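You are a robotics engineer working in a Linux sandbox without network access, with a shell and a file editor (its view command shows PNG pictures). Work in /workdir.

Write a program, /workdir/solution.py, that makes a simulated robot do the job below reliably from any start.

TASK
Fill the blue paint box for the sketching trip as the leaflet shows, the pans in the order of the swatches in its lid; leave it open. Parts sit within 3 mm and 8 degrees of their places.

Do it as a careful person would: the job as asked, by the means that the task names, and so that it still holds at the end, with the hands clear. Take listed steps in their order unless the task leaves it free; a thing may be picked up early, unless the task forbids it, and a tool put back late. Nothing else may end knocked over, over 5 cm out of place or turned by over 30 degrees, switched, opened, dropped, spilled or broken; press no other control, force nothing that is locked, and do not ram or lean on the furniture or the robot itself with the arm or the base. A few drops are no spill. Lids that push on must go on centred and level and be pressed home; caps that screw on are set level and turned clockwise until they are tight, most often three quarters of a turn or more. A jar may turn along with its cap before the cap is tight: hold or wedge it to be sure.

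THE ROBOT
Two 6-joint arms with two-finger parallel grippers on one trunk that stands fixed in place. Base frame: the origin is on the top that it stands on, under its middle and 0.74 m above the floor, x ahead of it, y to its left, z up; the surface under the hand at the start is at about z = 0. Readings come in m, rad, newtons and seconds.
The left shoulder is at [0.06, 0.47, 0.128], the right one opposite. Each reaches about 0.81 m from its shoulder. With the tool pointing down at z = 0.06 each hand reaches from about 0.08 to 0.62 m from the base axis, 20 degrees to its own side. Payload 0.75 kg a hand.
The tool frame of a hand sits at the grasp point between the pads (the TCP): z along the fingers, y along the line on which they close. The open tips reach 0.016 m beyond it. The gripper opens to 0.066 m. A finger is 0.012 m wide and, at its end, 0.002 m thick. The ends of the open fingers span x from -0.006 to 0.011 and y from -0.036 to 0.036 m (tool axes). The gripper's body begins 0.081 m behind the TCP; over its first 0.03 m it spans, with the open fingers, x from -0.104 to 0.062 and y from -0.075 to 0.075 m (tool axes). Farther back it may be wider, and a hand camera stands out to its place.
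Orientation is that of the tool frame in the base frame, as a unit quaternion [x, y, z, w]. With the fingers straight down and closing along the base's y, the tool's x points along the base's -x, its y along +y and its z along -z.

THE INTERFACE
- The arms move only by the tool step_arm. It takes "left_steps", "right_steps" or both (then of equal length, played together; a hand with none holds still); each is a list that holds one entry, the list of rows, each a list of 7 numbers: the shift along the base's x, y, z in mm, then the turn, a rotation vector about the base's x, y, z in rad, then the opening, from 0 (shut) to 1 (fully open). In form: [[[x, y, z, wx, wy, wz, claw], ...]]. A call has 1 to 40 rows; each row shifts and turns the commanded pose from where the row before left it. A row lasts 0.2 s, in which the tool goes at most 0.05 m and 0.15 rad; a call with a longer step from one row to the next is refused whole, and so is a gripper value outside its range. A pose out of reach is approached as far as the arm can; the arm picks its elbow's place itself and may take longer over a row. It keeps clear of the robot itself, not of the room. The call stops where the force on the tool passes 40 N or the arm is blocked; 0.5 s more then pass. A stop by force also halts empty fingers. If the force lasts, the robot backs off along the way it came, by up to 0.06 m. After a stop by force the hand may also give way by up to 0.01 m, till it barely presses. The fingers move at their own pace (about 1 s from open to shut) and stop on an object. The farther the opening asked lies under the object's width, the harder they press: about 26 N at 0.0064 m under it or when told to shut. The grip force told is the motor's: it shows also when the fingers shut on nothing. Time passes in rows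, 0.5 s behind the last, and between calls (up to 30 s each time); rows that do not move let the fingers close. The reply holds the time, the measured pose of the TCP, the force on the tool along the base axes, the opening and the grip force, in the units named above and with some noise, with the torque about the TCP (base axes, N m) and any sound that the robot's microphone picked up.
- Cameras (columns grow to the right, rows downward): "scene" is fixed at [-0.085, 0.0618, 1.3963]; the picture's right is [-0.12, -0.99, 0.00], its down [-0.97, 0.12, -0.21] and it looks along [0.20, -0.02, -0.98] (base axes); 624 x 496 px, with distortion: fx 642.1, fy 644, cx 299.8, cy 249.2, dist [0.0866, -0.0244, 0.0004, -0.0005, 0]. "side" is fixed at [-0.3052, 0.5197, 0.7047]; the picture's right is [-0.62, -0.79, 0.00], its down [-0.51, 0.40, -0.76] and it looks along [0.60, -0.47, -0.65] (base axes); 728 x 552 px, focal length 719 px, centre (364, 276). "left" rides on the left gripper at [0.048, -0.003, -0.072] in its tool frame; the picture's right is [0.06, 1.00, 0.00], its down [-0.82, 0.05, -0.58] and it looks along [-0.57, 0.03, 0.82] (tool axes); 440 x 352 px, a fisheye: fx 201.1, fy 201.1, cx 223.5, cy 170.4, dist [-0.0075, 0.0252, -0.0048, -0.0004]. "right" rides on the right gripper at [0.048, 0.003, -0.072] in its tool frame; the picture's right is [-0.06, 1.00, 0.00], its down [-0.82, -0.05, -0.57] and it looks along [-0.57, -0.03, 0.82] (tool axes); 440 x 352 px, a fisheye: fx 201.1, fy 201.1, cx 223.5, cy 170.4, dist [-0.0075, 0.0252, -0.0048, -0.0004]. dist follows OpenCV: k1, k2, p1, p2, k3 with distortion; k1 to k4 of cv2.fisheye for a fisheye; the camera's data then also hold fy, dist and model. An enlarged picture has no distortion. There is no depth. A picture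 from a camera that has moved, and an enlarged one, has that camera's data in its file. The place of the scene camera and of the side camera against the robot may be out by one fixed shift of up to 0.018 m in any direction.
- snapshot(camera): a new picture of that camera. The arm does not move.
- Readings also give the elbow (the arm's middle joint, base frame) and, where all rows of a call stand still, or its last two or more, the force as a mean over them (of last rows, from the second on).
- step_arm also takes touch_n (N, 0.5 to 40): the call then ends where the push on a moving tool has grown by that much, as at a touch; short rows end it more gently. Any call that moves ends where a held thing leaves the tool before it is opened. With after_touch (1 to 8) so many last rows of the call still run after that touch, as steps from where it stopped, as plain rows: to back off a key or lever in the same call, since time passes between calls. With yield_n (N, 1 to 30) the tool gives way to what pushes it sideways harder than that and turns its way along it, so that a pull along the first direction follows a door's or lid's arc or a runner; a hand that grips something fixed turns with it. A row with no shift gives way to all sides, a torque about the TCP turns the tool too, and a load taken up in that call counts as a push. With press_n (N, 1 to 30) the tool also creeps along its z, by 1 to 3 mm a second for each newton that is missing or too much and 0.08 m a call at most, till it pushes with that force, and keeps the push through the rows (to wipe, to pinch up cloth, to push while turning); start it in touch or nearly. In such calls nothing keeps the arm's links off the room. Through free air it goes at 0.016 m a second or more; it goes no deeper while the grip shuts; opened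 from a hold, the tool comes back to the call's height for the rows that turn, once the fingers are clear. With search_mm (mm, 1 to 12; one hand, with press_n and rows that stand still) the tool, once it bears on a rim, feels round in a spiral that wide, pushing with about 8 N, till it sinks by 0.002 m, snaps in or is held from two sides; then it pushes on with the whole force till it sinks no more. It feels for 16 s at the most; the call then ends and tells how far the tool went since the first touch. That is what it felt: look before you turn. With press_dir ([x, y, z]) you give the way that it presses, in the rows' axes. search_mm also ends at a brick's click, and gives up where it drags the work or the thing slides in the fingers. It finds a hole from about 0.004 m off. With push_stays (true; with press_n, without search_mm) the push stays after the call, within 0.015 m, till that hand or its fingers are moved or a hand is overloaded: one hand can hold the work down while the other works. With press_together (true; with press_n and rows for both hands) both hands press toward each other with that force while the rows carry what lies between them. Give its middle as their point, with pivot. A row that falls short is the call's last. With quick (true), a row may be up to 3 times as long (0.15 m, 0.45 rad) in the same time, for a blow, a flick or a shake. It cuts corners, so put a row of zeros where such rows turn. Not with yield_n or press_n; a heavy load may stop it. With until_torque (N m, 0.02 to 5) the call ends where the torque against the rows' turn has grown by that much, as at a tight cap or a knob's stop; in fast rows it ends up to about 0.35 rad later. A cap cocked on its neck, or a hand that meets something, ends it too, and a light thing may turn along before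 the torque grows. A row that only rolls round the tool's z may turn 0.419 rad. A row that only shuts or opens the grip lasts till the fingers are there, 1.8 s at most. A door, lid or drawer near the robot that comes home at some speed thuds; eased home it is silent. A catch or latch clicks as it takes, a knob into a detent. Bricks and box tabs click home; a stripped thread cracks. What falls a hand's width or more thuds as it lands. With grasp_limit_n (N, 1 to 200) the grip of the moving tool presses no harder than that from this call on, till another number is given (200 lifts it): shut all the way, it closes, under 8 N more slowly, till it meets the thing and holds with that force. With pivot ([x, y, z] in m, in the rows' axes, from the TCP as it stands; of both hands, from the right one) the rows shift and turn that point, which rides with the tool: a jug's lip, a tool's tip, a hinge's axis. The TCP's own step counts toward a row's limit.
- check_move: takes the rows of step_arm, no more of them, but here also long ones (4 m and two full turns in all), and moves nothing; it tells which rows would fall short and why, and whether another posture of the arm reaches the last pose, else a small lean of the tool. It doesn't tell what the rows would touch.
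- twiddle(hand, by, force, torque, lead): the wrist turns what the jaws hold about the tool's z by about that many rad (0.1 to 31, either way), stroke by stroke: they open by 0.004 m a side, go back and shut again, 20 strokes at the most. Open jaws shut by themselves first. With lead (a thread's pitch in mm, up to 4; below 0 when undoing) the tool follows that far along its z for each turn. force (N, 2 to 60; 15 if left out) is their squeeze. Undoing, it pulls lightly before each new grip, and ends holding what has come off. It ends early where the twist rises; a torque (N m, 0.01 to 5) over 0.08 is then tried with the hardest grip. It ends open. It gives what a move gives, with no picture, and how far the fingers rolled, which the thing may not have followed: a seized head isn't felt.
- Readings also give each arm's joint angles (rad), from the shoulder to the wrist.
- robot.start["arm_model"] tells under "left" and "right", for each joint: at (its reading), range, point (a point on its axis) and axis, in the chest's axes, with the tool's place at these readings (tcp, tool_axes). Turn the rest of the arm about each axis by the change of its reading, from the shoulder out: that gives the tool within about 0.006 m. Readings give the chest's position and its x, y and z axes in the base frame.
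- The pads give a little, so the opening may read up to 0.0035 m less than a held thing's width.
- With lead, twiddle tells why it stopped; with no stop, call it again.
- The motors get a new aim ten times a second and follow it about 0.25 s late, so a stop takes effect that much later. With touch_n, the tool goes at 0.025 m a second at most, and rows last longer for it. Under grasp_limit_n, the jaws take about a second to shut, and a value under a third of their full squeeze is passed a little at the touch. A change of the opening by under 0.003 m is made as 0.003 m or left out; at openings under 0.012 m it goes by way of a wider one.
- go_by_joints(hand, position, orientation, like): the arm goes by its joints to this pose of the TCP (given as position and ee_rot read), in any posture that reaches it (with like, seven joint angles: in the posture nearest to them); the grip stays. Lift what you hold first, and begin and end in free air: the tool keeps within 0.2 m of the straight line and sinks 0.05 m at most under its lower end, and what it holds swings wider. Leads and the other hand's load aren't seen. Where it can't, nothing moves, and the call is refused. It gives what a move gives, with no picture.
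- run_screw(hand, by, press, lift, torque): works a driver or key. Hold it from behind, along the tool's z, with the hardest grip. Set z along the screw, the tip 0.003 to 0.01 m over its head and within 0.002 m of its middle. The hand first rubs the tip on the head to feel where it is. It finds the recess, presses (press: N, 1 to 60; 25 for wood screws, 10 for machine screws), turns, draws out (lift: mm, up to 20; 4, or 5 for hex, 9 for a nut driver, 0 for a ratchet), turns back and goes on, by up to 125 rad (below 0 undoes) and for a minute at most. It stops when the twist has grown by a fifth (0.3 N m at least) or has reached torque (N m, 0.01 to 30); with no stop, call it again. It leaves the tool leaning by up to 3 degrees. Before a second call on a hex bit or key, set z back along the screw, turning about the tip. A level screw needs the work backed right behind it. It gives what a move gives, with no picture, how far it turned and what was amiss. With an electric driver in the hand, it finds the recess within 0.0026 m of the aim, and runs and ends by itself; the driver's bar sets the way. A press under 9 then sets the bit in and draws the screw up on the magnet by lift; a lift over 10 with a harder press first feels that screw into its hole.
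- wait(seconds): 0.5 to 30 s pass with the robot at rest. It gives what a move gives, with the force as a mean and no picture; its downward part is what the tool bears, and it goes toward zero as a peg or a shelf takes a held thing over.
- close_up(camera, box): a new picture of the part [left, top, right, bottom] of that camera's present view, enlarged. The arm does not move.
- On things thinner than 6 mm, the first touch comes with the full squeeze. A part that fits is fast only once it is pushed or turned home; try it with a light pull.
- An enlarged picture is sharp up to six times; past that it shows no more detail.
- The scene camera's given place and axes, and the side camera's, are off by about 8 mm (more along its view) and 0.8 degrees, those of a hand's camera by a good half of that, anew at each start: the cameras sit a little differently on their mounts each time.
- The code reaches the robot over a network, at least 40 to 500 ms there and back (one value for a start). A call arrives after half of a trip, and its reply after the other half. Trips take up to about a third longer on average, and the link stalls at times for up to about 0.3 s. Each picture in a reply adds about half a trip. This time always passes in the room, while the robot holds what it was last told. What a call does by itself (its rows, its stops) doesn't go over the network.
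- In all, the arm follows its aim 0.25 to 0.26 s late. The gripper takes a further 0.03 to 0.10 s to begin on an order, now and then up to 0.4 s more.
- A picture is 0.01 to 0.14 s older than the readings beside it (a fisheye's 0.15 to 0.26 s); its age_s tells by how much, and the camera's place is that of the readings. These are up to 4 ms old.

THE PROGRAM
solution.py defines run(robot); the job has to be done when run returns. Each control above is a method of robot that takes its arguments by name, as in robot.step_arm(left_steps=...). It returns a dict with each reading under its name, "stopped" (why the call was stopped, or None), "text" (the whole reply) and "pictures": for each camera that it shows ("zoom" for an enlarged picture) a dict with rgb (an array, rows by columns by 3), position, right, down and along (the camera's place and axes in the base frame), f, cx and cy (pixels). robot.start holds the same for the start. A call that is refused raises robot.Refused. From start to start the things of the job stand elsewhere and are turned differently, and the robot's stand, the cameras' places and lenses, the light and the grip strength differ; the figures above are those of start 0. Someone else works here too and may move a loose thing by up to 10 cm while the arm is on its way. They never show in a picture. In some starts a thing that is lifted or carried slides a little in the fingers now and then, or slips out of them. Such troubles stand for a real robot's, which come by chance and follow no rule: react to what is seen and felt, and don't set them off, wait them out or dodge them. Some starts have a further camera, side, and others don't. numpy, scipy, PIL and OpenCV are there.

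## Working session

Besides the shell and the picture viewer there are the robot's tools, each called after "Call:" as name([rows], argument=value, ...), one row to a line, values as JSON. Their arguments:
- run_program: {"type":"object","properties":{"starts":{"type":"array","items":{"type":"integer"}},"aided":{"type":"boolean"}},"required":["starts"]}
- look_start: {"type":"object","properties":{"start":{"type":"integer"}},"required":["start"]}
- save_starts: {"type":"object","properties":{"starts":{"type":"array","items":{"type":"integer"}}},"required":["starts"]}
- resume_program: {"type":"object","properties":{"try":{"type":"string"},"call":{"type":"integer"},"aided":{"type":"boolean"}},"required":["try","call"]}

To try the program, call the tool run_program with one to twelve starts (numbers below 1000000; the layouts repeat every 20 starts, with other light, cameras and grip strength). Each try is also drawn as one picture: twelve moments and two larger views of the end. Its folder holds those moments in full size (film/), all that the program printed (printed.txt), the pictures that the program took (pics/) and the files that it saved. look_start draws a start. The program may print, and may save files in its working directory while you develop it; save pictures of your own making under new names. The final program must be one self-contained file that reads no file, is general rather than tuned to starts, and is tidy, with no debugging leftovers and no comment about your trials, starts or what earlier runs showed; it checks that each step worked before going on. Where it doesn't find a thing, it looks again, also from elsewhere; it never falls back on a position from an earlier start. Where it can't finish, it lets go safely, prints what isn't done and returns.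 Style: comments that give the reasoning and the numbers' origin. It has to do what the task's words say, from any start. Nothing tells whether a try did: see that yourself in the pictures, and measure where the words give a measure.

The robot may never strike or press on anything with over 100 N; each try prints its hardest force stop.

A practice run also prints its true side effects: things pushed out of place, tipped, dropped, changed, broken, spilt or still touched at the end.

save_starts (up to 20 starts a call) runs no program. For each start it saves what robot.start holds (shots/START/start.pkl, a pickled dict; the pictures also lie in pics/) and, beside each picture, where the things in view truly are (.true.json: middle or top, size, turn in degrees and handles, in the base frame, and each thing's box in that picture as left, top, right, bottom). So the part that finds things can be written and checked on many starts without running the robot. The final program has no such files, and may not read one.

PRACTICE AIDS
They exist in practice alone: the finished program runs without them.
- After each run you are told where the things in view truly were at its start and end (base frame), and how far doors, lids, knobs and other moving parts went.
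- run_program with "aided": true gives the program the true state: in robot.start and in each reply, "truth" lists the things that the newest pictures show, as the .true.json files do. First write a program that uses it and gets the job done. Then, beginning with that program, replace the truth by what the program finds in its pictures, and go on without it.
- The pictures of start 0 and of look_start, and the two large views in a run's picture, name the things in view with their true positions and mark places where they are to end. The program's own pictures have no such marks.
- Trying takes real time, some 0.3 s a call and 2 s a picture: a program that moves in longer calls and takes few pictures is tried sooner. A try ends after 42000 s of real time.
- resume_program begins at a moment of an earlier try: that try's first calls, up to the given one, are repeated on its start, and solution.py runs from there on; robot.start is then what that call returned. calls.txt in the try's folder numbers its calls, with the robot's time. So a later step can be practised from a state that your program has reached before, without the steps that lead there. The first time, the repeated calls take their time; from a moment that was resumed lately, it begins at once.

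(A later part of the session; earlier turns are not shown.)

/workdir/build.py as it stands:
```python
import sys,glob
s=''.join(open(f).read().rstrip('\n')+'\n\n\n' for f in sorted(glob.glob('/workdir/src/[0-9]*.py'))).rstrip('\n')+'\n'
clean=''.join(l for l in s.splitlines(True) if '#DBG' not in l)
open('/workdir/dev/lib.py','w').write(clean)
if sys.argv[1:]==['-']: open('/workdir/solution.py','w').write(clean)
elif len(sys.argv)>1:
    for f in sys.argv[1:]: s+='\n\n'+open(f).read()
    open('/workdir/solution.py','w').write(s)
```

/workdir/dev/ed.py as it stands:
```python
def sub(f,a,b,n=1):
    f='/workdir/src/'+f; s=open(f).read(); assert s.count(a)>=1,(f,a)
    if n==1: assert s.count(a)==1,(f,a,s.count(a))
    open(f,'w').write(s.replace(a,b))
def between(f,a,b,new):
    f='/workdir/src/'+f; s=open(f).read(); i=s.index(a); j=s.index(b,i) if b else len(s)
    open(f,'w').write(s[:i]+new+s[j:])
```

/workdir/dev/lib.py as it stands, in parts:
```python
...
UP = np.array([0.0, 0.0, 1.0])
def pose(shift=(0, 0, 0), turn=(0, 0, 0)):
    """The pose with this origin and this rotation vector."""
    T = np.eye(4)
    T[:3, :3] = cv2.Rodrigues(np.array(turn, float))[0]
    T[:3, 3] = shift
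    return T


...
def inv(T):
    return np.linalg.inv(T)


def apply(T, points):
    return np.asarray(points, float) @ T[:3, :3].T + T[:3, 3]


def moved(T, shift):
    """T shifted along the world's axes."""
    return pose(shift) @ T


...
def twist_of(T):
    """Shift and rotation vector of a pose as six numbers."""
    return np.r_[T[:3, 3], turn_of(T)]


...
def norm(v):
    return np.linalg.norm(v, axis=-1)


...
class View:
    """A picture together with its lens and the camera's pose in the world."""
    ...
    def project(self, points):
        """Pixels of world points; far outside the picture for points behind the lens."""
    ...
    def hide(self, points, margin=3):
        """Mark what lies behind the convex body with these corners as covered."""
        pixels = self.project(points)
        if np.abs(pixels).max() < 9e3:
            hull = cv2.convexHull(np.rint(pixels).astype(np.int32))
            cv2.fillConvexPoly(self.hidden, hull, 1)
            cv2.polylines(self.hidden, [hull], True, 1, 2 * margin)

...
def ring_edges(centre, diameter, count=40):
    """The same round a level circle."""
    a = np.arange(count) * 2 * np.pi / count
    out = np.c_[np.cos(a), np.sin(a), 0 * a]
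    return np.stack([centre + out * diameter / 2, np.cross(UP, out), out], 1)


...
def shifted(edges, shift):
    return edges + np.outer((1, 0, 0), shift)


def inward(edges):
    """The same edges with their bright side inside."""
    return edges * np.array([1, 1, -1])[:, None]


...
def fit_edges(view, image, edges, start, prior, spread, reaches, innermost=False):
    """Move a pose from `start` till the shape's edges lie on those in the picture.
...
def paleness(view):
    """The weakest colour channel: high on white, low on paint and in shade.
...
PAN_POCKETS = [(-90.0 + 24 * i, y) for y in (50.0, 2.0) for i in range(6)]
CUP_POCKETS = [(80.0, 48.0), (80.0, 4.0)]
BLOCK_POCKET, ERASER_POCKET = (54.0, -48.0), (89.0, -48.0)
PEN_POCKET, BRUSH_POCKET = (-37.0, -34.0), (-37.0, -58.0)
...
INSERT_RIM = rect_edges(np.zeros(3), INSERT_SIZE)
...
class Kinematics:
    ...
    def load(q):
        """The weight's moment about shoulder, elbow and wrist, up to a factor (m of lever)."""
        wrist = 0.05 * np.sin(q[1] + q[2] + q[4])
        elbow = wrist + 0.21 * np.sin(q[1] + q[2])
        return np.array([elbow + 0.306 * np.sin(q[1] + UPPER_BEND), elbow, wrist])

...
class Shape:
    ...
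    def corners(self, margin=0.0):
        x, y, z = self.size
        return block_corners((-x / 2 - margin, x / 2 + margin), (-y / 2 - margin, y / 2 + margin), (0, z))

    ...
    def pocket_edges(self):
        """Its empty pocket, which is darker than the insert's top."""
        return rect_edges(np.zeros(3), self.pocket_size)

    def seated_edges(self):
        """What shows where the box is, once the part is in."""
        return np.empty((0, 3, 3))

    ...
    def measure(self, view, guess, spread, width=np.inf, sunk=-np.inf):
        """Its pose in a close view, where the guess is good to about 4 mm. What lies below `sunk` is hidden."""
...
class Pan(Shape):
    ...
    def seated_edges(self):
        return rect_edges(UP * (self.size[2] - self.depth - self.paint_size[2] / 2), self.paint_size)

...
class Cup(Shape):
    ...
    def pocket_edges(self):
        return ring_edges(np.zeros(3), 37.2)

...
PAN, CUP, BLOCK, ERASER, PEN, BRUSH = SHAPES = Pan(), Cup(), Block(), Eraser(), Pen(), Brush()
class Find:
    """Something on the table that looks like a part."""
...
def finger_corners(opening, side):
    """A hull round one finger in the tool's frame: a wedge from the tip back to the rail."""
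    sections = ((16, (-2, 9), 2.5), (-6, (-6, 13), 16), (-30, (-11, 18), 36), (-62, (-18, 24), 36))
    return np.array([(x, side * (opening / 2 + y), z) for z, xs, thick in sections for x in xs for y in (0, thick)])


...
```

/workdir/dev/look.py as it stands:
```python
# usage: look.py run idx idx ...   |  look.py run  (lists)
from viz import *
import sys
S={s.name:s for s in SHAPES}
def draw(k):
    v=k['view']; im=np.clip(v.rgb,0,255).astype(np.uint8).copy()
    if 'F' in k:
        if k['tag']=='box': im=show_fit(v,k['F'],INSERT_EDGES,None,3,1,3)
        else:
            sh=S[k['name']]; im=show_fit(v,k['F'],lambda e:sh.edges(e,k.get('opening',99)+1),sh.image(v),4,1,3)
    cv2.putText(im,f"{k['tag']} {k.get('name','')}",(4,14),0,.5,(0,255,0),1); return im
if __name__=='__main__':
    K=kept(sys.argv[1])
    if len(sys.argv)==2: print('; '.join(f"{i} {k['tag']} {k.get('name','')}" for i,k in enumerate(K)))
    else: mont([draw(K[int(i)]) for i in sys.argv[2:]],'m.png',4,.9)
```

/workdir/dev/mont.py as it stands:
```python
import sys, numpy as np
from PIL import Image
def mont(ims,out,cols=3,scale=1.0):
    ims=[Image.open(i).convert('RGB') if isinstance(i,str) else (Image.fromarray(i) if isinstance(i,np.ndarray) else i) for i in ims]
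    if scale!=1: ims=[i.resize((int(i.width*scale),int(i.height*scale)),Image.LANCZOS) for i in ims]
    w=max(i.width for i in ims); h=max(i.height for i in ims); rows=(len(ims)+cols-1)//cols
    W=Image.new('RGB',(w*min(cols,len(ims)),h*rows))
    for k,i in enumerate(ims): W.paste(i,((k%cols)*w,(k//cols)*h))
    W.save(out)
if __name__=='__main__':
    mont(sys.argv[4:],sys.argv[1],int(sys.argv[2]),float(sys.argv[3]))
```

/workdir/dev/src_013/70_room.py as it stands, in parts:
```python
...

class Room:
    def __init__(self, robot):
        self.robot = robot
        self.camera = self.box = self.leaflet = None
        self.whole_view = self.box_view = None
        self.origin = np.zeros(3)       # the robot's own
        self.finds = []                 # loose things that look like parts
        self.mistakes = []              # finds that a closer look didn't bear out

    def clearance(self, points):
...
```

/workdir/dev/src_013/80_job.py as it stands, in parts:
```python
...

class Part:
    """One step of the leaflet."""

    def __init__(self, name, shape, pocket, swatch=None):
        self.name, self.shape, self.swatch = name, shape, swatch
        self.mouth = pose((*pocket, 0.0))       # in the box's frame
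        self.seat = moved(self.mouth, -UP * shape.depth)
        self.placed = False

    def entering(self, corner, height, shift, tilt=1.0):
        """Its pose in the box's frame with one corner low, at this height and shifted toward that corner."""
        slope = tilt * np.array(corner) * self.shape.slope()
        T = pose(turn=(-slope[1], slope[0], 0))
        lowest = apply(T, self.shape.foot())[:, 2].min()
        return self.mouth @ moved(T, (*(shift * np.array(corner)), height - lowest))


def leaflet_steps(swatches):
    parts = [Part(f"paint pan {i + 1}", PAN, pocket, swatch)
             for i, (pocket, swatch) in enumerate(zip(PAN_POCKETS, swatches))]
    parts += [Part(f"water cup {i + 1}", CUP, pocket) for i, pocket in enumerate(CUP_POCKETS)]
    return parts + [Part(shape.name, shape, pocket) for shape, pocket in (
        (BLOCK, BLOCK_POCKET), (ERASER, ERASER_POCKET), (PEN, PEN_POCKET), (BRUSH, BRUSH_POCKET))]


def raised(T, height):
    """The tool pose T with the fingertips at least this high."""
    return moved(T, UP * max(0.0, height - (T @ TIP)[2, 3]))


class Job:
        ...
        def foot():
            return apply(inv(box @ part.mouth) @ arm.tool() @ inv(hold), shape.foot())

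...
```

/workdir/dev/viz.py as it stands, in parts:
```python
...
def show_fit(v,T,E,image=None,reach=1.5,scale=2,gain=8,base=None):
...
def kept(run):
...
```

```bash
cd /workdir; for r in 013_start2 013_start11; do echo $r; grep -E '^   (hold|inspect)' runs/$r/notes.txt | paste - - | cut -c1-170 | head -17; done; grep -A12 '^blotting' runs/013_start11/notes.txt
```

```text
013_start2
   inspect 1.0 90 [ 0.08  0.33 -1.25 -0.05 -0.25  1.16]	   hold 1.0 90 [-0.12 -0.03 -0.3   0.03 -0.47  0.3 ] 29.5
   inspect 1.0 90 [-0.69  0.6   0.47 -0.07 -0.23 -2.23]	   hold 1.0 90 [ 0.4  -0.13 -0.01 -0.03 -0.27  0.2 ] 29.5
   inspect 1.0 90 [-0.93  0.45 -0.34  0.04  0.4  -2.01]	   hold 1.0 90 [ 0.17  0.22 -0.04  0.11  0.05 -0.06] 29.5
   inspect 1.0 90 [ 1.39  0.4  -0.95  0.08 -0.26  0.42]	   hold 1.0 90 [-0.76 -0.27 -0.33  0.06 -0.48  0.11] 29.5
   inspect 1.0 90 [ 0.21  0.66 -1.16  0.13  0.23 -3.07]	   hold 1.0 90 [-0.68  0.05 -0.02  0.16  0.15  0.29] 29.5
   inspect 1.0 90 [ 0.61  2.01 -1.96  0.13  0.45 -1.6 ]	   hold 1.0 90 [-0.32  0.3  -1.22  0.47  0.69  0.65] 29.5
   inspect 1.0 90 [ 0.05 -0.16 -1.07  0.03  0.45 -1.59]	   hold 1.0 90 [ 1.    0.29 -0.3  -0.09 -0.06  0.09] 29.5
   inspect 1.0 90 [-0.99 -0.26  0.28 -0.04 -0.18 -0.77]	   hold 1.0 90 [-0.01 -0.18 -0.13 -0.01 -0.12  0.28] 29.5
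   inspect 1.0 90 [-0.48  0.86 -0.6   0.06  0.26 -2.91]	   hold 0.97 87 [-0.12  0.28  0.25  0.08  0.13  0.5 ] 29.5
   inspect 1.0 90 [-0.63 -0.65 -1.04  0.07  0.3   0.03]	   hold 1.0 90 [-0.47  0.09  1.04 -0.09  0.01  0.26] 29.5
   inspect 1.0 90 [ 0.69  1.29 -1.12  0.08  0.1  -2.99]	   hold 0.9 81 [-0.01 -0.09 -0.71 -0.14 -0.5  -0.15] 29.5
   inspect 1.0 90 [ 0.37  0.65 -0.95 -0.01  0.31  2.13]	   hold 1.0 90 [ 0.05  0.03  0.77 -0.02  0.04  0.31] 29.5
   inspect 0.98 118 [-0.27 -0.78 -1.38 -0.03  0.24  0.  ]	   hold 0.95 114 [-0.15  0.15  0.52 -0.16  0.24  0.  ] 35.3
   inspect 0.98 118 [-0.03 -0.44 -0.72  0.    0.24  0.  ]	   hold 0.93 112 [ 0.1  -0.04  0.14  0.12  0.28 -0.  ] 35.0
   inspect 0.89 124 [-0.48 -0.52 -0.26 -0.15  0.82  3.38]	   hold 0.77 98 [  4.91   0.28  -2.92   0.24 -11.53   0.05] 33.5
   inspect 1.0 112 [-0.63  0.31 -1.19 -0.01  0.44  3.15]	   hold 0.71 78 [ 0.36  0.37 -0.06 -0.33  2.17 -0.3 ] 34.7
   inspect 0.75 120 [-1.12  1.19 -0.43  0.   -0.52  0.09]	   hold 0.76 121 [-5.36 -0.23 -4.02  0.01  1.68  0.22] 8.7
013_start11
   inspect 1.0 90 [-0.49 -0.69 -0.86 -0.03  0.37 -0.94]	   hold 0.98 88 [-0.28 -0.32  1.18 -0.2   0.05  0.22] 29.2
   inspect 1.0 90 [ 0.78 -0.47 -0.3   0.02  0.15  0.08]	   hold 0.97 87 [-0.46 -0.1   0.85 -0.25  0.07  0.5 ] 29.2
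   inspect 1.0 90 [-0.24 -1.5  -0.64 -0.01  0.06 -0.82]	   hold 1.0 90 [ 0.31  0.07  1.52 -0.06 -0.29  0.53] 29.2
   inspect 1.0 90 [-0.06 -1.04 -0.07 -0.   -0.    2.54]	   hold 1.0 90 [ 0.2  -0.66  0.42 -0.32 -0.34  0.42] 29.2
   inspect 1.0 90 [ 0.49  0.46 -1.78  0.14  0.04 -1.92]	   hold 1.0 90 [0.17 0.01 1.57 0.18 0.05 0.55] 29.2
   inspect 1.0 90 [-0.78 -1.74  0.23 -0.09 -0.08 -1.25]	   hold 1.0 90 [ 0.6  -0.44  0.6  -0.28 -0.09  0.66] 29.2
   inspect 1.0 90 [ 0.06 -0.3  -1.09  0.   -0.28 -1.83]	   hold 1.0 90 [-0.11  0.12  1.05 -0.03 -0.08  0.29] 29.2
   inspect 1.0 90 [-0.35 -1.46  0.79 -0.12  0.06  0.49]	   hold 1.0 90 [-0.86 -0.35  0.65 -0.33  0.28  0.09] 29.2
   inspect 1.0 90 [ 0.24  0.44  0.17 -0.03 -0.04 -0.21]	   hold 0.97 87 [ 0.7  -0.12  0.26  0.06 -0.97  0.1 ] 29.2
   inspect 1.0 90 [-0.43 -0.52 -0.5  -0.01 -0.12 -0.82]	   inspect 0.34 31 [ 0.56  1.83 -1.91 -0.07 -0.19 18.1 ]
   inspect 1.0 90 [-0.77 -1.26  0.47 -0.05  0.05 -0.25]	   hold 1.0 90 [-0.08 -0.1   0.   -0.33  0.2   0.44] 29.2
   inspect 1.0 90 [ 0.15 -0.93  0.08 -0.06 -0.09 -0.98]	   hold 0.97 87 [-0.13  0.12  0.77 -0.04 -0.71  0.09] 29.2
   inspect 1.0 90 [-1.15 -0.57  0.02  0.03  0.18 -2.04]	   hold 1.0 90 [ 0.92  0.05  0.26 -0.04  0.14 -0.06] 29.2
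   inspect 0.98 118 [-0.1  -1.14 -1.11 -0.11  0.21  0.  ]	   hold 0.97 116 [ 0.3  -0.05  0.66 -0.38  0.22  0.  ] 35.4
   inspect 0.99 119 [-0.46 -1.12 -1.31  0.06  0.22 -0.  ]	   hold 0.94 113 [-0.27  0.01  1.04 -0.05  0.38  0.  ] 35.4
   inspect 0.96 134 [-2.23 -0.58 -3.75  0.4   0.81  2.56]	   hold 0.68 90 [ 1.69  0.33  0.92 -0.32  2.57  0.32] 35.2
   inspect 1.0 112 [ 1.76 -2.   -1.15 -0.13 -0.13 -2.54]	   hold 0.74 81 [-0.62  0.13  0.21 -0.33  2.73  0.34] 34.5
blotting block
   plan right 0.96 1.96 [ 0.  0. 10.  0.  0.  0.]
   inspect 0.96 134 [-2.23 -0.58 -3.75  0.4   0.81  2.56]
   take miss [-1.07  0.02  1.04]
   grip 36.6
   way 1.0 180 (-1, 1)
   hold 0.68 90 [ 1.69  0.33  0.92 -0.32  2.57  0.32] 35.2
   box 0.92 359 [-0.39  0.55  0.22 -0.05 -0.04 -0.01]
      above [-2.04 -2.34] 1.9 6.5 yaw -0.48
      dip [-1.61 -1.75] -2.7 1.8 yaw 0.15
      slide [0.2 2.3] -7.5 -2.7 yaw 0.33
      level [1.4  2.76] -8.6 -8.3 yaw 0.18
   box 0.94 447 [-0.35 -0.01  0.85  0.1   0.01 -0.01]
```

```bash
cd /workdir/dev; python3 -c "
import json;d=json.load(open('../shots/11/pics/000_scene.true.json'));print(type(d));print(json.dumps(d)[:600])"; cat > t33.py <<'E'
from viz import *
import json,sys
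np.set_printoptions(precision=2, suppress=True, linewidth=200)
S={s.name:s for s in SHAPES}
def truth(n):
    out={}
    import glob
    for f in glob.glob(f'../shots/{n%20}/pics/*.true.json'):
        d=json.load(open(f)); d=d['things'] if isinstance(d,dict) else d
        for t in d: out[(t['name'],tuple(np.round(t['middle'],3)))]=t
    return list(out.values())
if __name__=='__main__':
  for run,n in (('013_start2',2),('013_start11',11)):
    tr=truth(n); P=np.array([t['middle'] for t in tr])*1000
    rows=[]
    for k in kept(run):
        if k['tag']=='inspect' and k['name'] in('pan','cup','blotting block'):
            F=S[k['name']].measure(k['view'],k['T'],[4,4,3,.01,.01,.1]).pose
            p=F[:3,3]; j=np.argmin(norm(P[:,:2]-p[:2])); rows.append((k['name'],p,P[j],F,k['view']))
    A=np.array([r[1][:2] for r in rows if r[0]!='blotting block']); B=np.array([r[2][:2] for r in rows if r[0]!='blotting block'])
    M,_=cv2.estimateAffinePartial2D(B.astype(np.float32),A.astype(np.float32),method=cv2.LMEDS)
    print(run,M, np.hypot(*M[0,:2]))
    for nme,p,t,F,v in rows: 
        e=np.r_[p[:2]-(M@np.r_[t[:2],1]),p[2]]; print('  ',nme,t[:2],e@F[:3,:3], apply(inv(F),v.camera[:3,3]))
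E
python3 t33.py
```

```text
<class 'dict'>
{"time_s": 0.0, "things": [{"name": "blue paint box", "centre": [0.31, 0.06, 0.008], "size": [0.22, 0.15, 0.016], "yaw": -90.0, "tilt": 0, "foot_top_z": [0.0, 0.017], "box": [256, 234, 372, 318]}, {"name": "large yellow paint pan", "centre": [0.253, 0.333, 0.006], "size": [0.019, 0.03, 0.012], "yaw": 174.0, "tilt": 0, "foot_top_z": [0.0, 0.012], "box": [168, 282, 185, 295]}, {"name": "large orange paint pan", "centre": [0.333, 0.248, 0.006], "size": [0.019, 0.03, 0.012], "yaw": 103.0, "tilt": 0, "foot_top_z": [0.0, 0.012], "box": [219, 248, 230, 264]}, {"name": "large red paint pan", "centre":Traceback (most recent call last):
  File "/workdir/dev/t33.py", line 14, in <module>
    tr=truth(n); P=np.array([t['middle'] for t in tr])*1000
  File "/workdir/dev/t33.py", line 10, in truth
    for t in d: out[(t['name'],tuple(np.round(t['middle'],3)))]=t
                                              ~^^^^^^^^^^
KeyError: 'middle'
```

```bash
cd /workdir/dev; sed -i "s/'middle'/'centre'/g" t33.py; python3 t33.py
```

```text
013_start2 [[ 1.   -0.01  0.55]
 [ 0.01  1.   10.91]] 0.99875163118778
   pan [274. 190.] [ 0.25 -0.26 -1.25] [ 47.22   0.11 127.04]
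   pan [183.  25.] [ 0.03 -0.34  0.47] [ 44.06   5.44 128.26]
   pan [206. 106.] [-0.81 -0.12 -0.34] [-45.82  -2.47 130.99]
   pan [354. 260.] [ 1.41 -0.03 -0.96] [ 42.11   4.14 133.9 ]
   pan [469. 181.] [-0.01  0.59 -1.17] [-42.05  -6.58 126.6 ]
   pan [509. 292.] [-0.01  0.75 -1.97] [-29.56  -4.26 140.97]
   pan [422. 127.] [-0.95  0.03 -1.08] [-42.    -2.7  129.94]
   pan [ 61. 227.] [-0.59 -0.95  0.28] [ 44.63   1.77 131.1 ]
   pan [346. 169.] [-0.1   0.74 -0.6 ] [-41.54  -5.67 130.98]
   pan [147. 208.] [ 0.46  0.34 -1.04] [-45.3   -2.45 130.38]
   pan [394. 327.] [-0.14  0.51 -1.12] [-46.12  -5.68 131.54]
   pan [268. 129.] [-0.66 -0.15 -0.96] [-44.66  -1.41 131.14]
   cup [ 412. -415.] [-0.77 -0.47 -1.38] [-48.53   7.09 137.21]
   cup [ 414. -183.] [ 0.11 -0.66 -0.71] [-44.51   6.33 138.45]
   blotting block [111. -56.] [ 0.75 -1.43 -0.61] [-31.18   2.93 137.73]
013_start11 [[ 1.   -0.   -6.09]
 [ 0.    1.    4.85]] 1.0008474772738267
   pan [253. 333.] [-0.56 -0.11 -0.87] [-39.64  -2.4  111.58]
   pan [333. 248.] [ 0.28 -0.   -0.3 ] [-39.79  -0.17 113.44]
   pan [475. 260.] [-0.56 -0.71 -0.65] [-43.18  -3.5  112.61]
   pan [250. 283.] [-0.58 -0.15 -0.08] [ 38.41  -0.19 114.18]
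   pan [181. 156.] [ 0.26  0.95 -1.79] [-38.69  -1.21 114.84]
   pan [333. 375.] [-0.7  -0.28  0.23] [ 40.23   3.43 115.08]
   pan [128. 202.] [-0.88  0.21 -1.09] [ 37.95   0.89 116.8 ]
   pan [468. 380.] [ 0.75 -0.53  0.78] [ 38.76   0.8  112.06]
   pan [249. 215.] [-0.14  0.35  0.17] [-37.66  -2.66 115.85]
   pan [473. 187.] [ 0.47 -1.01 -0.5 ] [ 51.6    1.79 102.49]
   pan [473. 187.] [ 1.78  0.82 -1.91] [ 48.56 -18.17 100.93]
   pan [475. 260.] [21.18 10.36  0.49] [ 40.84  -0.86 109.67]
   pan [400. 249.] [-0.21  0.02  0.08] [-39.67   1.27 113.24]
   pan [426. 206.] [-0.44 -0.04  0.02] [-38.91   0.31 111.25]
   cup [ 506. -221.] [ 0.01 -0.14 -1.11] [-47.23   2.22 133.75]
   cup [ 251. -272.] [ 0.28 -0.2  -1.31] [-41.81   3.32 141.24]
   blotting block [227. -96.] [-1.19  0.29 -4.11] [-46.6    1.61 135.4 ]
```

```bash
cd /workdir/dev; python3 - <<'E'
from ed import *
# Part moves to the room file; the room knows what the box looks like now
s=open('/workdir/src/80_job.py').read()
i=s.index('class Part:'); j=s.index('def raised(')
open('/workdir/src/80_job.py','w').write(s[:i]+s[j:])
sub('70_room.py','class Room:\n','''class Part:
    """One step of the leaflet."""

    def __init__(self, name, shape, pocket):
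        self.name, self.shape, self.swatch = name, shape, None
        self.mouth = pose((*pocket, 0.0))       # in the box's frame
        self.seat = moved(self.mouth, -UP * shape.depth)
        self.placed = False

    def edges(self):
        return shifted(self.shape.seated_edges() if self.placed else self.shape.pocket_edges(), self.mouth[:3, 3])

    def entering(self, corner, height, shift, tilt=1.0):
        """Its pose in the box's frame with one corner low, at this height and shifted toward that corner."""
        slope = tilt * np.array(corner) * self.shape.slope()
        T = pose(turn=(-slope[1], slope[0], 0))
        lowest = apply(T, self.shape.foot())[:, 2].min()
        return self.mouth @ moved(T, (*(shift * np.array(corner)), height - lowest))


def leaflet_steps():
    parts = [Part(f"paint pan {i + 1}", PAN, pocket) for i, pocket in enumerate(PAN_POCKETS)]
    parts += [Part(f"water cup {i + 1}", CUP, pocket) for i, pocket in enumerate(CUP_POCKETS)]
    return parts + [Part(shape.name, shape, pocket) for shape, pocket in (
        (BLOCK, BLOCK_POCKET), (ERASER, ERASER_POCKET), (PEN, PEN_POCKET), (BRUSH, BRUSH_POCKET))]


class Room:
''')
E
cd ..; python3 build.py; cd dev; cat > t34.py <<'E'
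from viz import *
import sys
np.set_printoptions(precision=2, suppress=True, linewidth=200)
DG=np.array([1,1,1,57.3,57.3,57.3])
def variants(run):
    K=kept(run); parts=leaflet_steps(); names=[p.name for p in parts]; out=[]
    for i,k in enumerate(K):
        if k['tag']!='box': continue
        n=names.index(k['name']); part=parts[n]
        for j,p in enumerate(parts): p.placed=j<n
        hover=K[i-1]['tag']=='hold'; v=k['view']; box=k['T']; line=f"{i:3d} {part.name[-8:]:8s} {'H' if hover else 'S'}"
        for mode in (0,1,2):
            v.hidden[:]=0
            for side in(-1,1): v.hide(apply(v.tool,finger_corners(part.shape.size[1]+(0 if hover else 9),side)))
            things=[Find(p.shape,box@p.seat) for p in parts if p.placed and (mode==0 or p.shape is not PAN)]
            things.append(Find(part.shape,K[i-1]['F'] if hover else box@part.seat))
            for t in things:
                c=apply(t.pose,t.shape.corners(1.5)); v.hide(np.c_[c[:,:2],np.maximum(c[:,2],box[2,3])])
            E=np.vstack([inward(INSERT_RIM)]+[p.edges() for p in parts if mode or not p.placed])
            sp=[3,3,.3,.002,.002,.02] if mode<2 else [3,3,2,.01,.01,.02]
            pale=paleness(v)
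            f=max((fit_edges(v,pale,E,box,box,sp,r) for r in((20,12,6,3,2),(8,5,3,2))),key=lambda f:f.count)
            t=twist_of(inv(box@part.mouth)@f.pose@part.mouth)*DG
            line+=f" | {f.share:.2f} {f.count:3d} "+' '.join(f'{x:5.1f}' for x in t)
            if mode==1: out.append(show_fit(v,f.pose,E,None,3,1,4))
        print(line)
    return out
ims=variants(sys.argv[1]); mont([ims[int(i)] for i in sys.argv[2:]],'m.png',4,.9)
E
python3 t34.py 013_start2 12 18 20 21 22 23 32 34
```

```text
  2 nt pan 1 H | 0.98 510   0.1  -0.9  -0.4  -0.1  -0.0  -0.1 | 0.98 510   0.1  -0.9  -0.4  -0.1  -0.0  -0.1 | 0.98 510   0.1  -0.8  -0.5  -0.1  -0.0  -0.1
  3 nt pan 1 S | 0.98 440   0.1   0.5  -0.1  -0.1   0.0  -0.1 | 0.98 440   0.1   0.5  -0.1  -0.1   0.0  -0.1 | 0.99 440   0.1   0.5  -0.1  -0.2   0.0  -0.1
  7 nt pan 2 H | 0.99 505   0.1   0.2  -0.3  -0.1  -0.0  -0.0 | 0.99 534   0.1   0.2  -0.3  -0.1  -0.0  -0.0 | 0.99 535   0.1   0.2  -0.3  -0.1  -0.0  -0.0
  8 nt pan 2 S | 0.98 459  -0.3   0.1  -0.1  -0.1  -0.0  -0.0 | 0.99 511  -0.3   0.2  -0.2  -0.2  -0.0  -0.1 | 0.98 511  -0.3   0.2  -0.3  -0.2  -0.1  -0.1
 12 nt pan 3 H | 0.98 520   0.3   0.3  -0.1  -0.0  -0.0  -0.0 | 0.93 574   0.3   0.4  -0.2  -0.1  -0.0   0.0 | 0.94 576   0.3   0.4  -0.2  -0.1  -0.0   0.0
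 13 nt pan 3 S | 0.97 545  -0.1   0.0   0.2  -0.1  -0.0   0.0 | 0.93 586  -0.1   0.1   0.2  -0.1  -0.0   0.0 | 0.93 587  -0.1   0.1   0.2  -0.1  -0.0   0.0
 17 nt pan 4 H | 0.98 426  -0.1  -0.0  -0.0  -0.1  -0.0  -0.0 | 0.95 506  -0.1   0.0  -0.1  -0.2  -0.0  -0.0 | 0.94 504  -0.1   0.0  -0.2  -0.2  -0.1  -0.0
 18 nt pan 4 S | 0.98 447   0.1   0.2   0.5  -0.1  -0.0   0.0 | 0.94 540   0.1   0.2   0.5  -0.1  -0.1   0.0 | 0.94 541   0.1   0.2   0.4  -0.2  -0.1   0.0
 22 nt pan 5 H | 0.98 352   0.0   0.1   0.4  -0.0   0.0  -0.0 | 0.86 410   0.0   0.1   0.3  -0.1  -0.0  -0.0 | 0.86 410   0.0   0.1   0.3  -0.1  -0.1  -0.0
 23 nt pan 5 S | 0.99 337  -0.7  -0.4   0.4  -0.0  -0.0   0.2 | 0.90 385  -0.8  -0.4   0.4  -0.0  -0.0   0.2 | 0.90 384  -0.8  -0.4   0.4  -0.0  -0.1   0.2
 27 nt pan 6 H | 0.98 314   0.2  -0.0   0.1  -0.1   0.0  -0.1 | 0.92 412   0.3  -0.0  -0.1  -0.2  -0.0  -0.1 | 0.92 416   0.3   0.0  -0.2  -0.3  -0.0  -0.1
 28 nt pan 6 S | 0.98 404  -0.2   0.0   0.3  -0.1  -0.1   0.1 | 0.90 513  -0.1   0.1   0.2  -0.2  -0.0   0.0 | 0.90 513  -0.1   0.1   0.1  -0.3  -0.0   0.0
 32 nt pan 7 H | 0.98 438   0.0  -0.4  -0.2  -0.0   0.0  -0.1 | 0.96 484  -0.0  -0.4  -0.2  -0.0   0.0  -0.1 | 0.97 484   0.0  -0.4  -0.2  -0.0   0.0  -0.1
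 33 nt pan 7 S | 0.98 514   0.1   0.1  -0.3  -0.0   0.0   0.0 | 0.96 593   0.0   0.1  -0.2  -0.0   0.0   0.0 | 0.96 593   0.0   0.1  -0.2  -0.0   0.0   0.0
 37 nt pan 8 H | 0.91 352  -0.0  -0.1  -0.0  -0.1  -0.0  -0.0 | 0.91 502  -0.0  -0.1  -0.1  -0.1  -0.1  -0.0 | 0.91 502  -0.0  -0.1  -0.1  -0.1  -0.1  -0.0
 38 nt pan 8 S | 0.94 348  -0.0   0.1  -0.0  -0.1  -0.0   0.0 | 0.94 536  -0.0   0.2  -0.0  -0.1  -0.1  -0.0 | 0.94 534  -0.0   0.2  -0.0  -0.1  -0.1  -0.0
 42 nt pan 9 H | 0.96 398   0.1   0.2  -0.1  -0.0  -0.0   0.0 | 0.87 530   0.1   0.3  -0.0  -0.0   0.0   0.0 | 0.87 530   0.1   0.3  -0.0  -0.1   0.0   0.0
 43 nt pan 9 S | 0.98 458  -0.1   0.1  -0.1  -0.0  -0.0   0.0 | 0.92 612  -0.1   0.1  -0.0  -0.0  -0.0   0.0 | 0.92 614  -0.1   0.2  -0.0  -0.0  -0.0   0.0
 47 t pan 10 H | 0.95 308   0.0   0.0   0.3  -0.0  -0.0  -0.1 | 0.82 470   0.1   0.1   0.4  -0.1  -0.0  -0.0 | 0.82 468   0.1   0.1   0.4  -0.1  -0.0  -0.1
 48 t pan 10 S | 0.97 431   0.0   0.1   0.2  -0.0  -0.1   0.1 | 0.87 618   0.1   0.2   0.3  -0.0   0.0   0.1 | 0.87 617   0.1   0.2   0.3  -0.0   0.0   0.1
 52 t pan 11 H | 0.97 262   0.3   0.1   0.4  -0.1  -0.1  -0.0 | 0.83 426  -0.0   0.3   0.6  -0.0  -0.1  -0.0 | 0.83 428  -0.0   0.3   0.6  -0.1  -0.1  -0.0
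 53 t pan 11 S | 0.97 323   0.3   0.0   0.6  -0.1  -0.1   0.0 | 0.86 516   0.2   0.1   0.7  -0.1  -0.1   0.0 | 0.87 520   0.2   0.1   0.7  -0.2  -0.1  -0.0
 57 t pan 12 H | 0.95 230   1.2  -0.4   0.7  -0.1  -0.1   0.2 | 0.84 443   1.1  -0.3   1.0  -0.0  -0.0   0.2 | 0.83 442   1.1  -0.3   1.0  -0.0  -0.0   0.2
 58 t pan 12 S | 0.97 268   0.5   0.1   0.7  -0.1  -0.1   0.3 | 0.83 469   0.4   0.1   0.8  -0.1  -0.1   0.3 | 0.83 467   0.4   0.1   0.9  -0.1  -0.1   0.2
 62 er cup 1 H | 0.97 213   0.7  -0.4   0.0  -0.0   0.0   0.3 | 0.79 305   1.1  -0.5  -0.3  -0.2   0.1   0.0 | 0.82 317   1.1  -0.5  -0.6  -0.4   0.4   0.1
 63 er cup 1 S | 0.98 200  -0.8   1.1  -0.1  -0.1  -0.0   0.4 | 0.83 313  -0.4   1.0  -0.5  -0.2   0.1   0.1 | 0.84 312  -0.4   1.1  -0.9  -0.5   0.3   0.2
 67 er cup 2 H | 1.00 229  -0.1   0.2   0.1  -0.0  -0.0  -0.1 | 0.85 349  -0.1   0.2   0.1  -0.0   0.0  -0.1 | 0.88 360  -0.1   0.2  -0.1  -0.1   0.2  -0.1
 68 er cup 2 S | 0.94 225  -0.1   0.1   0.0  -0.0   0.0   0.0 | 0.81 378  -0.1   0.1  -0.1  -0.0   0.1  -0.0 | 0.82 382  -0.0   0.1  -0.2  -0.1   0.2  -0.0
 72 ng block H | 0.97 301   0.4  -0.1   0.5  -0.1  -0.0  -0.1 | 0.96 308   0.3  -0.1   0.5  -0.1   0.0  -0.1 | 0.96 306   0.4  -0.1   0.6  -0.3   0.1  -0.1
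 73 ng block S | 1.00 277   0.1   0.2   1.0  -0.1  -0.1   0.0 | 0.96 321   0.1   0.2   1.0  -0.1  -0.1   0.0 | 0.95 317   0.1   0.2   1.1  -0.2  -0.0   0.0
 77 eraser   H | 0.98 235  -0.7  -0.4   0.3  -0.0   0.0   0.1 | 0.86 261  -0.7  -0.4   0.3  -0.1   0.0   0.1 | 0.87 258  -0.7  -0.3   0.4  -0.2   0.1   0.1
 78 eraser   S | 0.96 351  -0.1   0.1   0.4  -0.0   0.1  -0.0 | 0.72 403  -0.1   0.2   0.6  -0.1   0.0  -0.0 | 0.79 443   0.4   0.2   1.9   0.0  -0.3  -0.0
 82 pen      H | 0.88  38  -0.2  -0.1   0.1  -0.0   0.0  -0.1 | 0.77 118  -0.2   0.3   0.3   0.1   0.0  -0.4 | 0.76 117  -0.2   0.3   0.3   0.2   0.1  -0.4
 83 pen      S | 0.97  35   0.4   0.4   0.2  -0.0   0.1  -0.0 | 0.70 112   0.5   0.5   0.2   0.0   0.1  -0.2 | 0.70 112   0.5   0.4   0.3   0.1   0.2  -0.1
 87 brush    H | 0.90  26  -2.9  -0.0   0.1  -0.0   0.0  -0.1 | 0.51  51  -3.0   0.0   0.1  -0.0  -0.0  -0.1 | 0.58  59  -2.8   0.2   1.2  -1.0  -0.3  -0.1
 88 brush    S | 0.82  27   3.7  -0.1   0.1  -0.0   0.0   0.1 | 0.54  57   3.6  -0.0  -0.0  -0.0   0.0  -0.0 | 0.59  63   3.8  -0.0   0.8  -0.7  -0.3   0.1
```

View /workdir/dev/m.png

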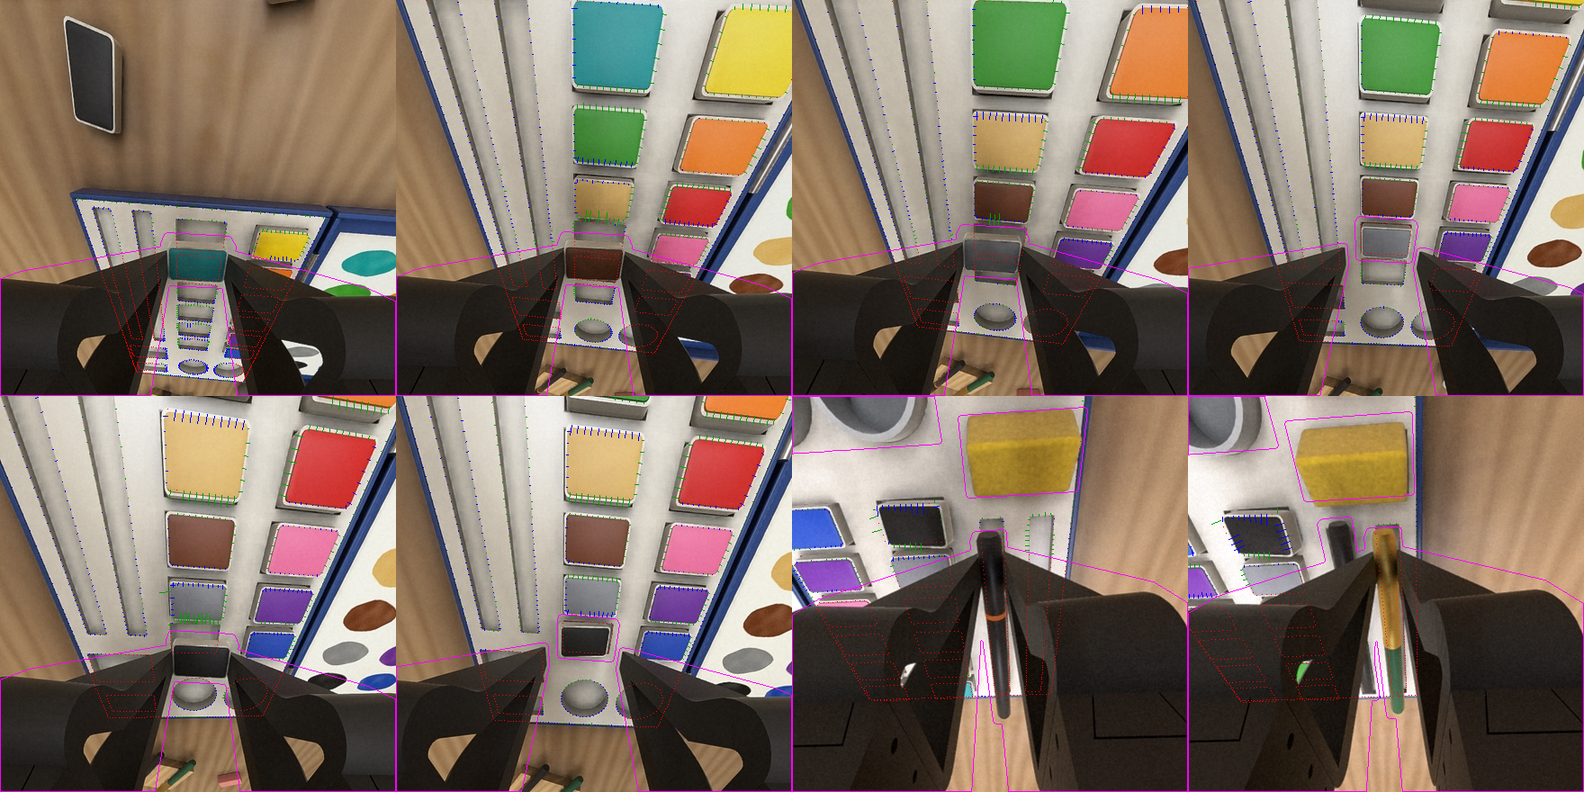

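```bash
cd /workdir; grep -A42 -m1 '^paint pan 10' runs/013_start11/notes.txt | cut -c1-150; cd dev; python3 look.py 013_start11 | tr ';' '\n' | sed -n 44,52p | tr '\n' ';'; python3 look.py 013_start11 45 46 47; ls ../runs/013_start11/film; grep -n -i 'stop' ../runs/013_start11/calls.txt | head
```

```text
paint pan 10
   match paint pan 10 [0.46 0.15 0.12 0.01] 3
   plan left 0.82 1.82 [ 0.    0.    6.37  0.27 -0.    3.13]
   inspect 1.0 90 [-0.43 -0.52 -0.5  -0.01 -0.12 -0.82]
   match paint pan 10 [0.46 0.15 0.12 0.05] 3
   take miss [ 0.75 -2.77 10.88]
TROUBLE something is under the fingers
find_box 0.79 918 [303.49  67.71  16.01   0.    -0.    -1.59]
   find pen 0.42 [-34.  -67.2] 3 [73. 70. 70.]
   find pan 0.56 [ 309.2 -489.6] 93 [ 61. 120. 208.]
   find cup 0.83 [ 246.8 -265.6] 0 [126. 124. 119.]
   find blotting block 0.87 [220.4 -89.6] 96 [258. 207.  57.]
   find eraser 0.82 [ 436.4 -112. ] 0 [253. 153. 129.]
   find pen 0.59 [ 314.8 -147.2] -104 [83. 63. 51.]
   find brush 0.63 [ 358.  -156.8] -104 [183. 134.  79.]
   find pan 0.83 [418.8 212. ] 176 [72. 65. 58.]
   find pan 0.54 [392.4 255.2] 83 [161. 151. 140.]
   find cup 0.83 [ 501.2 -213.6] 0 [118. 118. 113.]
   find brush 0.55 [372.4 -97.6] 76 [183. 144. 101.]
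   find pan 0.81 [466.  194.4] 160 [152.  91.  64.]
paint pan 10
   match paint pan 10 [0.47 0.15 0.12 0.01] 3
   plan left 0.82 1.82 [ 0.    0.    6.37  0.27 -0.    3.13]
   inspect 0.34 31 [ 0.56  1.83 -1.91 -0.07 -0.19 18.1 ]
find_box 0.79 917 [303.49  67.71  16.01   0.    -0.    -1.59]
   find pen 0.42 [-34.  -67.2] 3 [72. 69. 70.]
   find pan 0.56 [ 320.4 -488.8] 93 [ 63. 121. 211.]
   find cup 0.83 [ 246.8 -265.6] 0 [126. 125. 119.]
   find blotting block 0.87 [220.4 -89.6] 96 [257. 206.  57.]
   find eraser 0.82 [ 436.4 -112. ] 0 [253. 153. 129.]
   find pen 0.59 [ 314.8 -147.2] -104 [83. 62. 51.]
   find brush 0.63 [ 358.  -156.8] -104 [182. 135.  79.]
   find pan 0.83 [418.8 212. ] 176 [73. 66. 59.]
   find pan 0.54 [392.4 255.2] 83 [162. 152. 141.]
   find pan 0.9 [443.6 265.6] 155 [143.  86.  60.]
   find cup 0.83 [ 501.2 -213.6] 0 [118. 117. 113.]
   find brush 0.55 [372.4 -97.6] 76 [184. 144. 101.]
   find eraser 0.31 [442.8 267.2] 155 [159. 101.  74.]
paint pan 10
   match paint pan 10 [0.46 0.15 0.12 0.01] 3
   plan left 0.96 1.96 [0.   0.   5.5  0.   0.   3.14]
   inspect 1.0 90 [-0.77 -1.26  0.47 -0.05  0.05 -0.25]
   match paint pan 10 [0.46 0.15 0.12 0.03] 3
 43 box paint pan 9; 44 seated pan; 45 inspect pan; 46 inspect pan; 47 inspect pan; 48 hold pan; 49 box paint pan 10; 50 box paint pan 10; 51 seated pan;00_0s.png
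01_42s.png
02_76s.png
03_135s.png
04_230s.png
05_329s.png
06_485s.png
07_631s.png
08_781s.png
09_924s.png
10_1025s.png
11_1077s.png
```

View /workdir/dev/m.png

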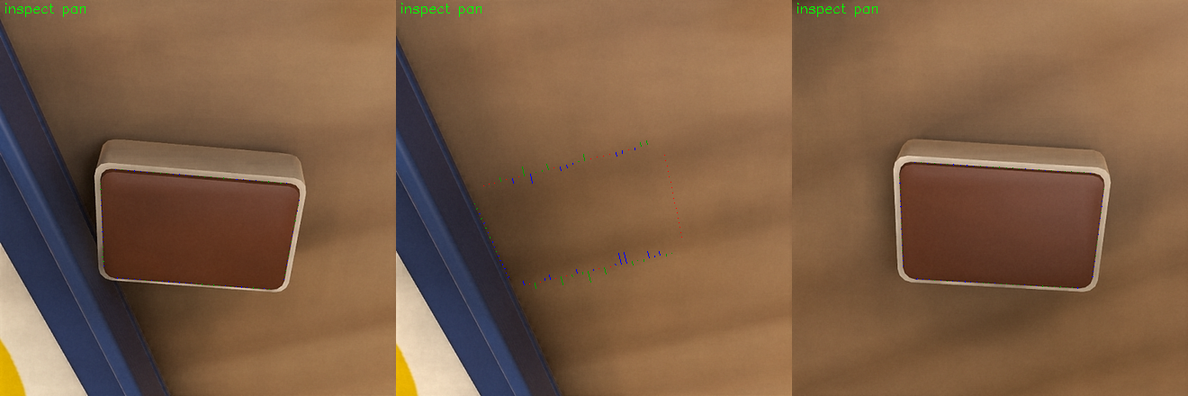

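```bash
cd /workdir/dev; cat t26.py | head -60; ls ../shots/12/pics ../shots/15/pics ../shots/14/pics; cat > t35.py <<'E'
from viz import *
import pickle
ims=[]
for n,cam in ((12,'scene'),(15,'scene'),(0,'side'),(14,'scene')):
    st=pickle.load(open(f'../shots/{n}/start.pkl','rb'))
    if cam not in st['pictures']: continue
    v=View(st['pictures'][cam]); s=1.5
    im=cv2.resize(v.rgb.astype(np.uint8),None,fx=s,fy=s,interpolation=cv2.INTER_CUBIC)
    def ring(c,r,col):
        p=v.project(ring_edges(np.array(c,float),2*r,40)[:,0])
        if abs(p).max()<3000: cv2.polylines(im,[np.rint((p+.5)*s-.5).astype(np.int32)],True,col,1)
    for y in(470,-470):
        ring((60,y,0),100,(255,0,0)); ring((60,y,80),55,(0,255,0)); ring((60,y,170),55,(0,255,255))
    ring((0,0,0),50,(255,0,0))
    for z in (100,200,300): ring((0,0,z),15,(0,255,0))
    ims.append(im)
mont(ims,'m.png',2,.9)
E
python3 t35.py
```

```text
from viz import *
import lib,json,glob,time
np.set_printoptions(precision=2,suppress=True,linewidth=220)
class R: pass
for s in range(20):
    r=R(); r.start=pickle.load(open(f'../shots/{s}/start.pkl','rb')); th={}
    for f in glob.glob(f'../shots/{s}/pics/*.true.json'):
        for t in json.load(open(f))['things']: th[t['name'],tuple(t['centre'])]=t
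    j=Job(r); b=[t for t in th.values() if 'box' in t['name']][0]
    j.room.box=flat(b['centre'][0]*1e3,b['centre'][1]*1e3,16,b['yaw']*DEG); j.room.leaflet=j.room.box@pose((0,250,-16))
    j.parts=leaflet_steps([None]*12); names='yellow orange red pink purple blue teal green beige brown grey black'.split()+['cup','cup','blotting']
    F={}; left=[t for t in th.values()]
    for n,p in zip(names,j.parts):
        c=[t for t in left if n in t['name'] and 'box' not in t['name']]
        if c: left.remove(c[0]); F[p]=Find(p.shape,flat(c[0]['centre'][0]*1e3,c[0]['centre'][1]*1e3,0,c[0]['yaw']*DEG))
    j.room.finds=list(F.values()); out=[]; t0=time.time()
    for p in j.parts:
        if p in F:
            try:
                arm,hold,ok=j.plan(p,F[p]); lean=turn_of(inv(DOWN)@inv(flat(0,0,0,yaw_of(hold@inv(DOWN))))@hold)[1]/DEG
                e=j.ease(arm,F[p].pose@hold,[f for f in j.room.finds if f is not F[p]],p.shape.size[1]+9)
                out.append(f"{arm.side[0]}{lean:+.0f}:{e*9.9:.0f}/{j.way_in(arm,p,hold)[0]*9.9:.0f}"+('' if ok else '!RELAY'))
            except Trouble: out.append('NONE')
            j.room.finds.remove(F[p])
        else: out.append('-')
        p.placed=True
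    print(s,' '.join(out[:15]),round(time.time()-t0,1))
../shots/12/pics:
000_left.json
000_left.png
000_left.true.json
000_right.json
000_right.png
000_right.true.json
000_scene.json
000_scene.png
000_scene.true.json
000_side.json
000_side.png
000_side.true.json

../shots/14/pics:
000_left.json
000_left.png
000_left.true.json
000_right.json
000_right.png
000_right.true.json
000_scene.json
000_scene.png
000_scene.true.json
000_side.json
000_side.png
000_side.true.json

../shots/15/pics:
000_left.json
000_left.png
000_left.true.json
000_right.json
000_right.png
000_right.true.json
000_scene.json
000_scene.png
000_scene.true.json
000_side.json
000_side.png
000_side.true.json
```

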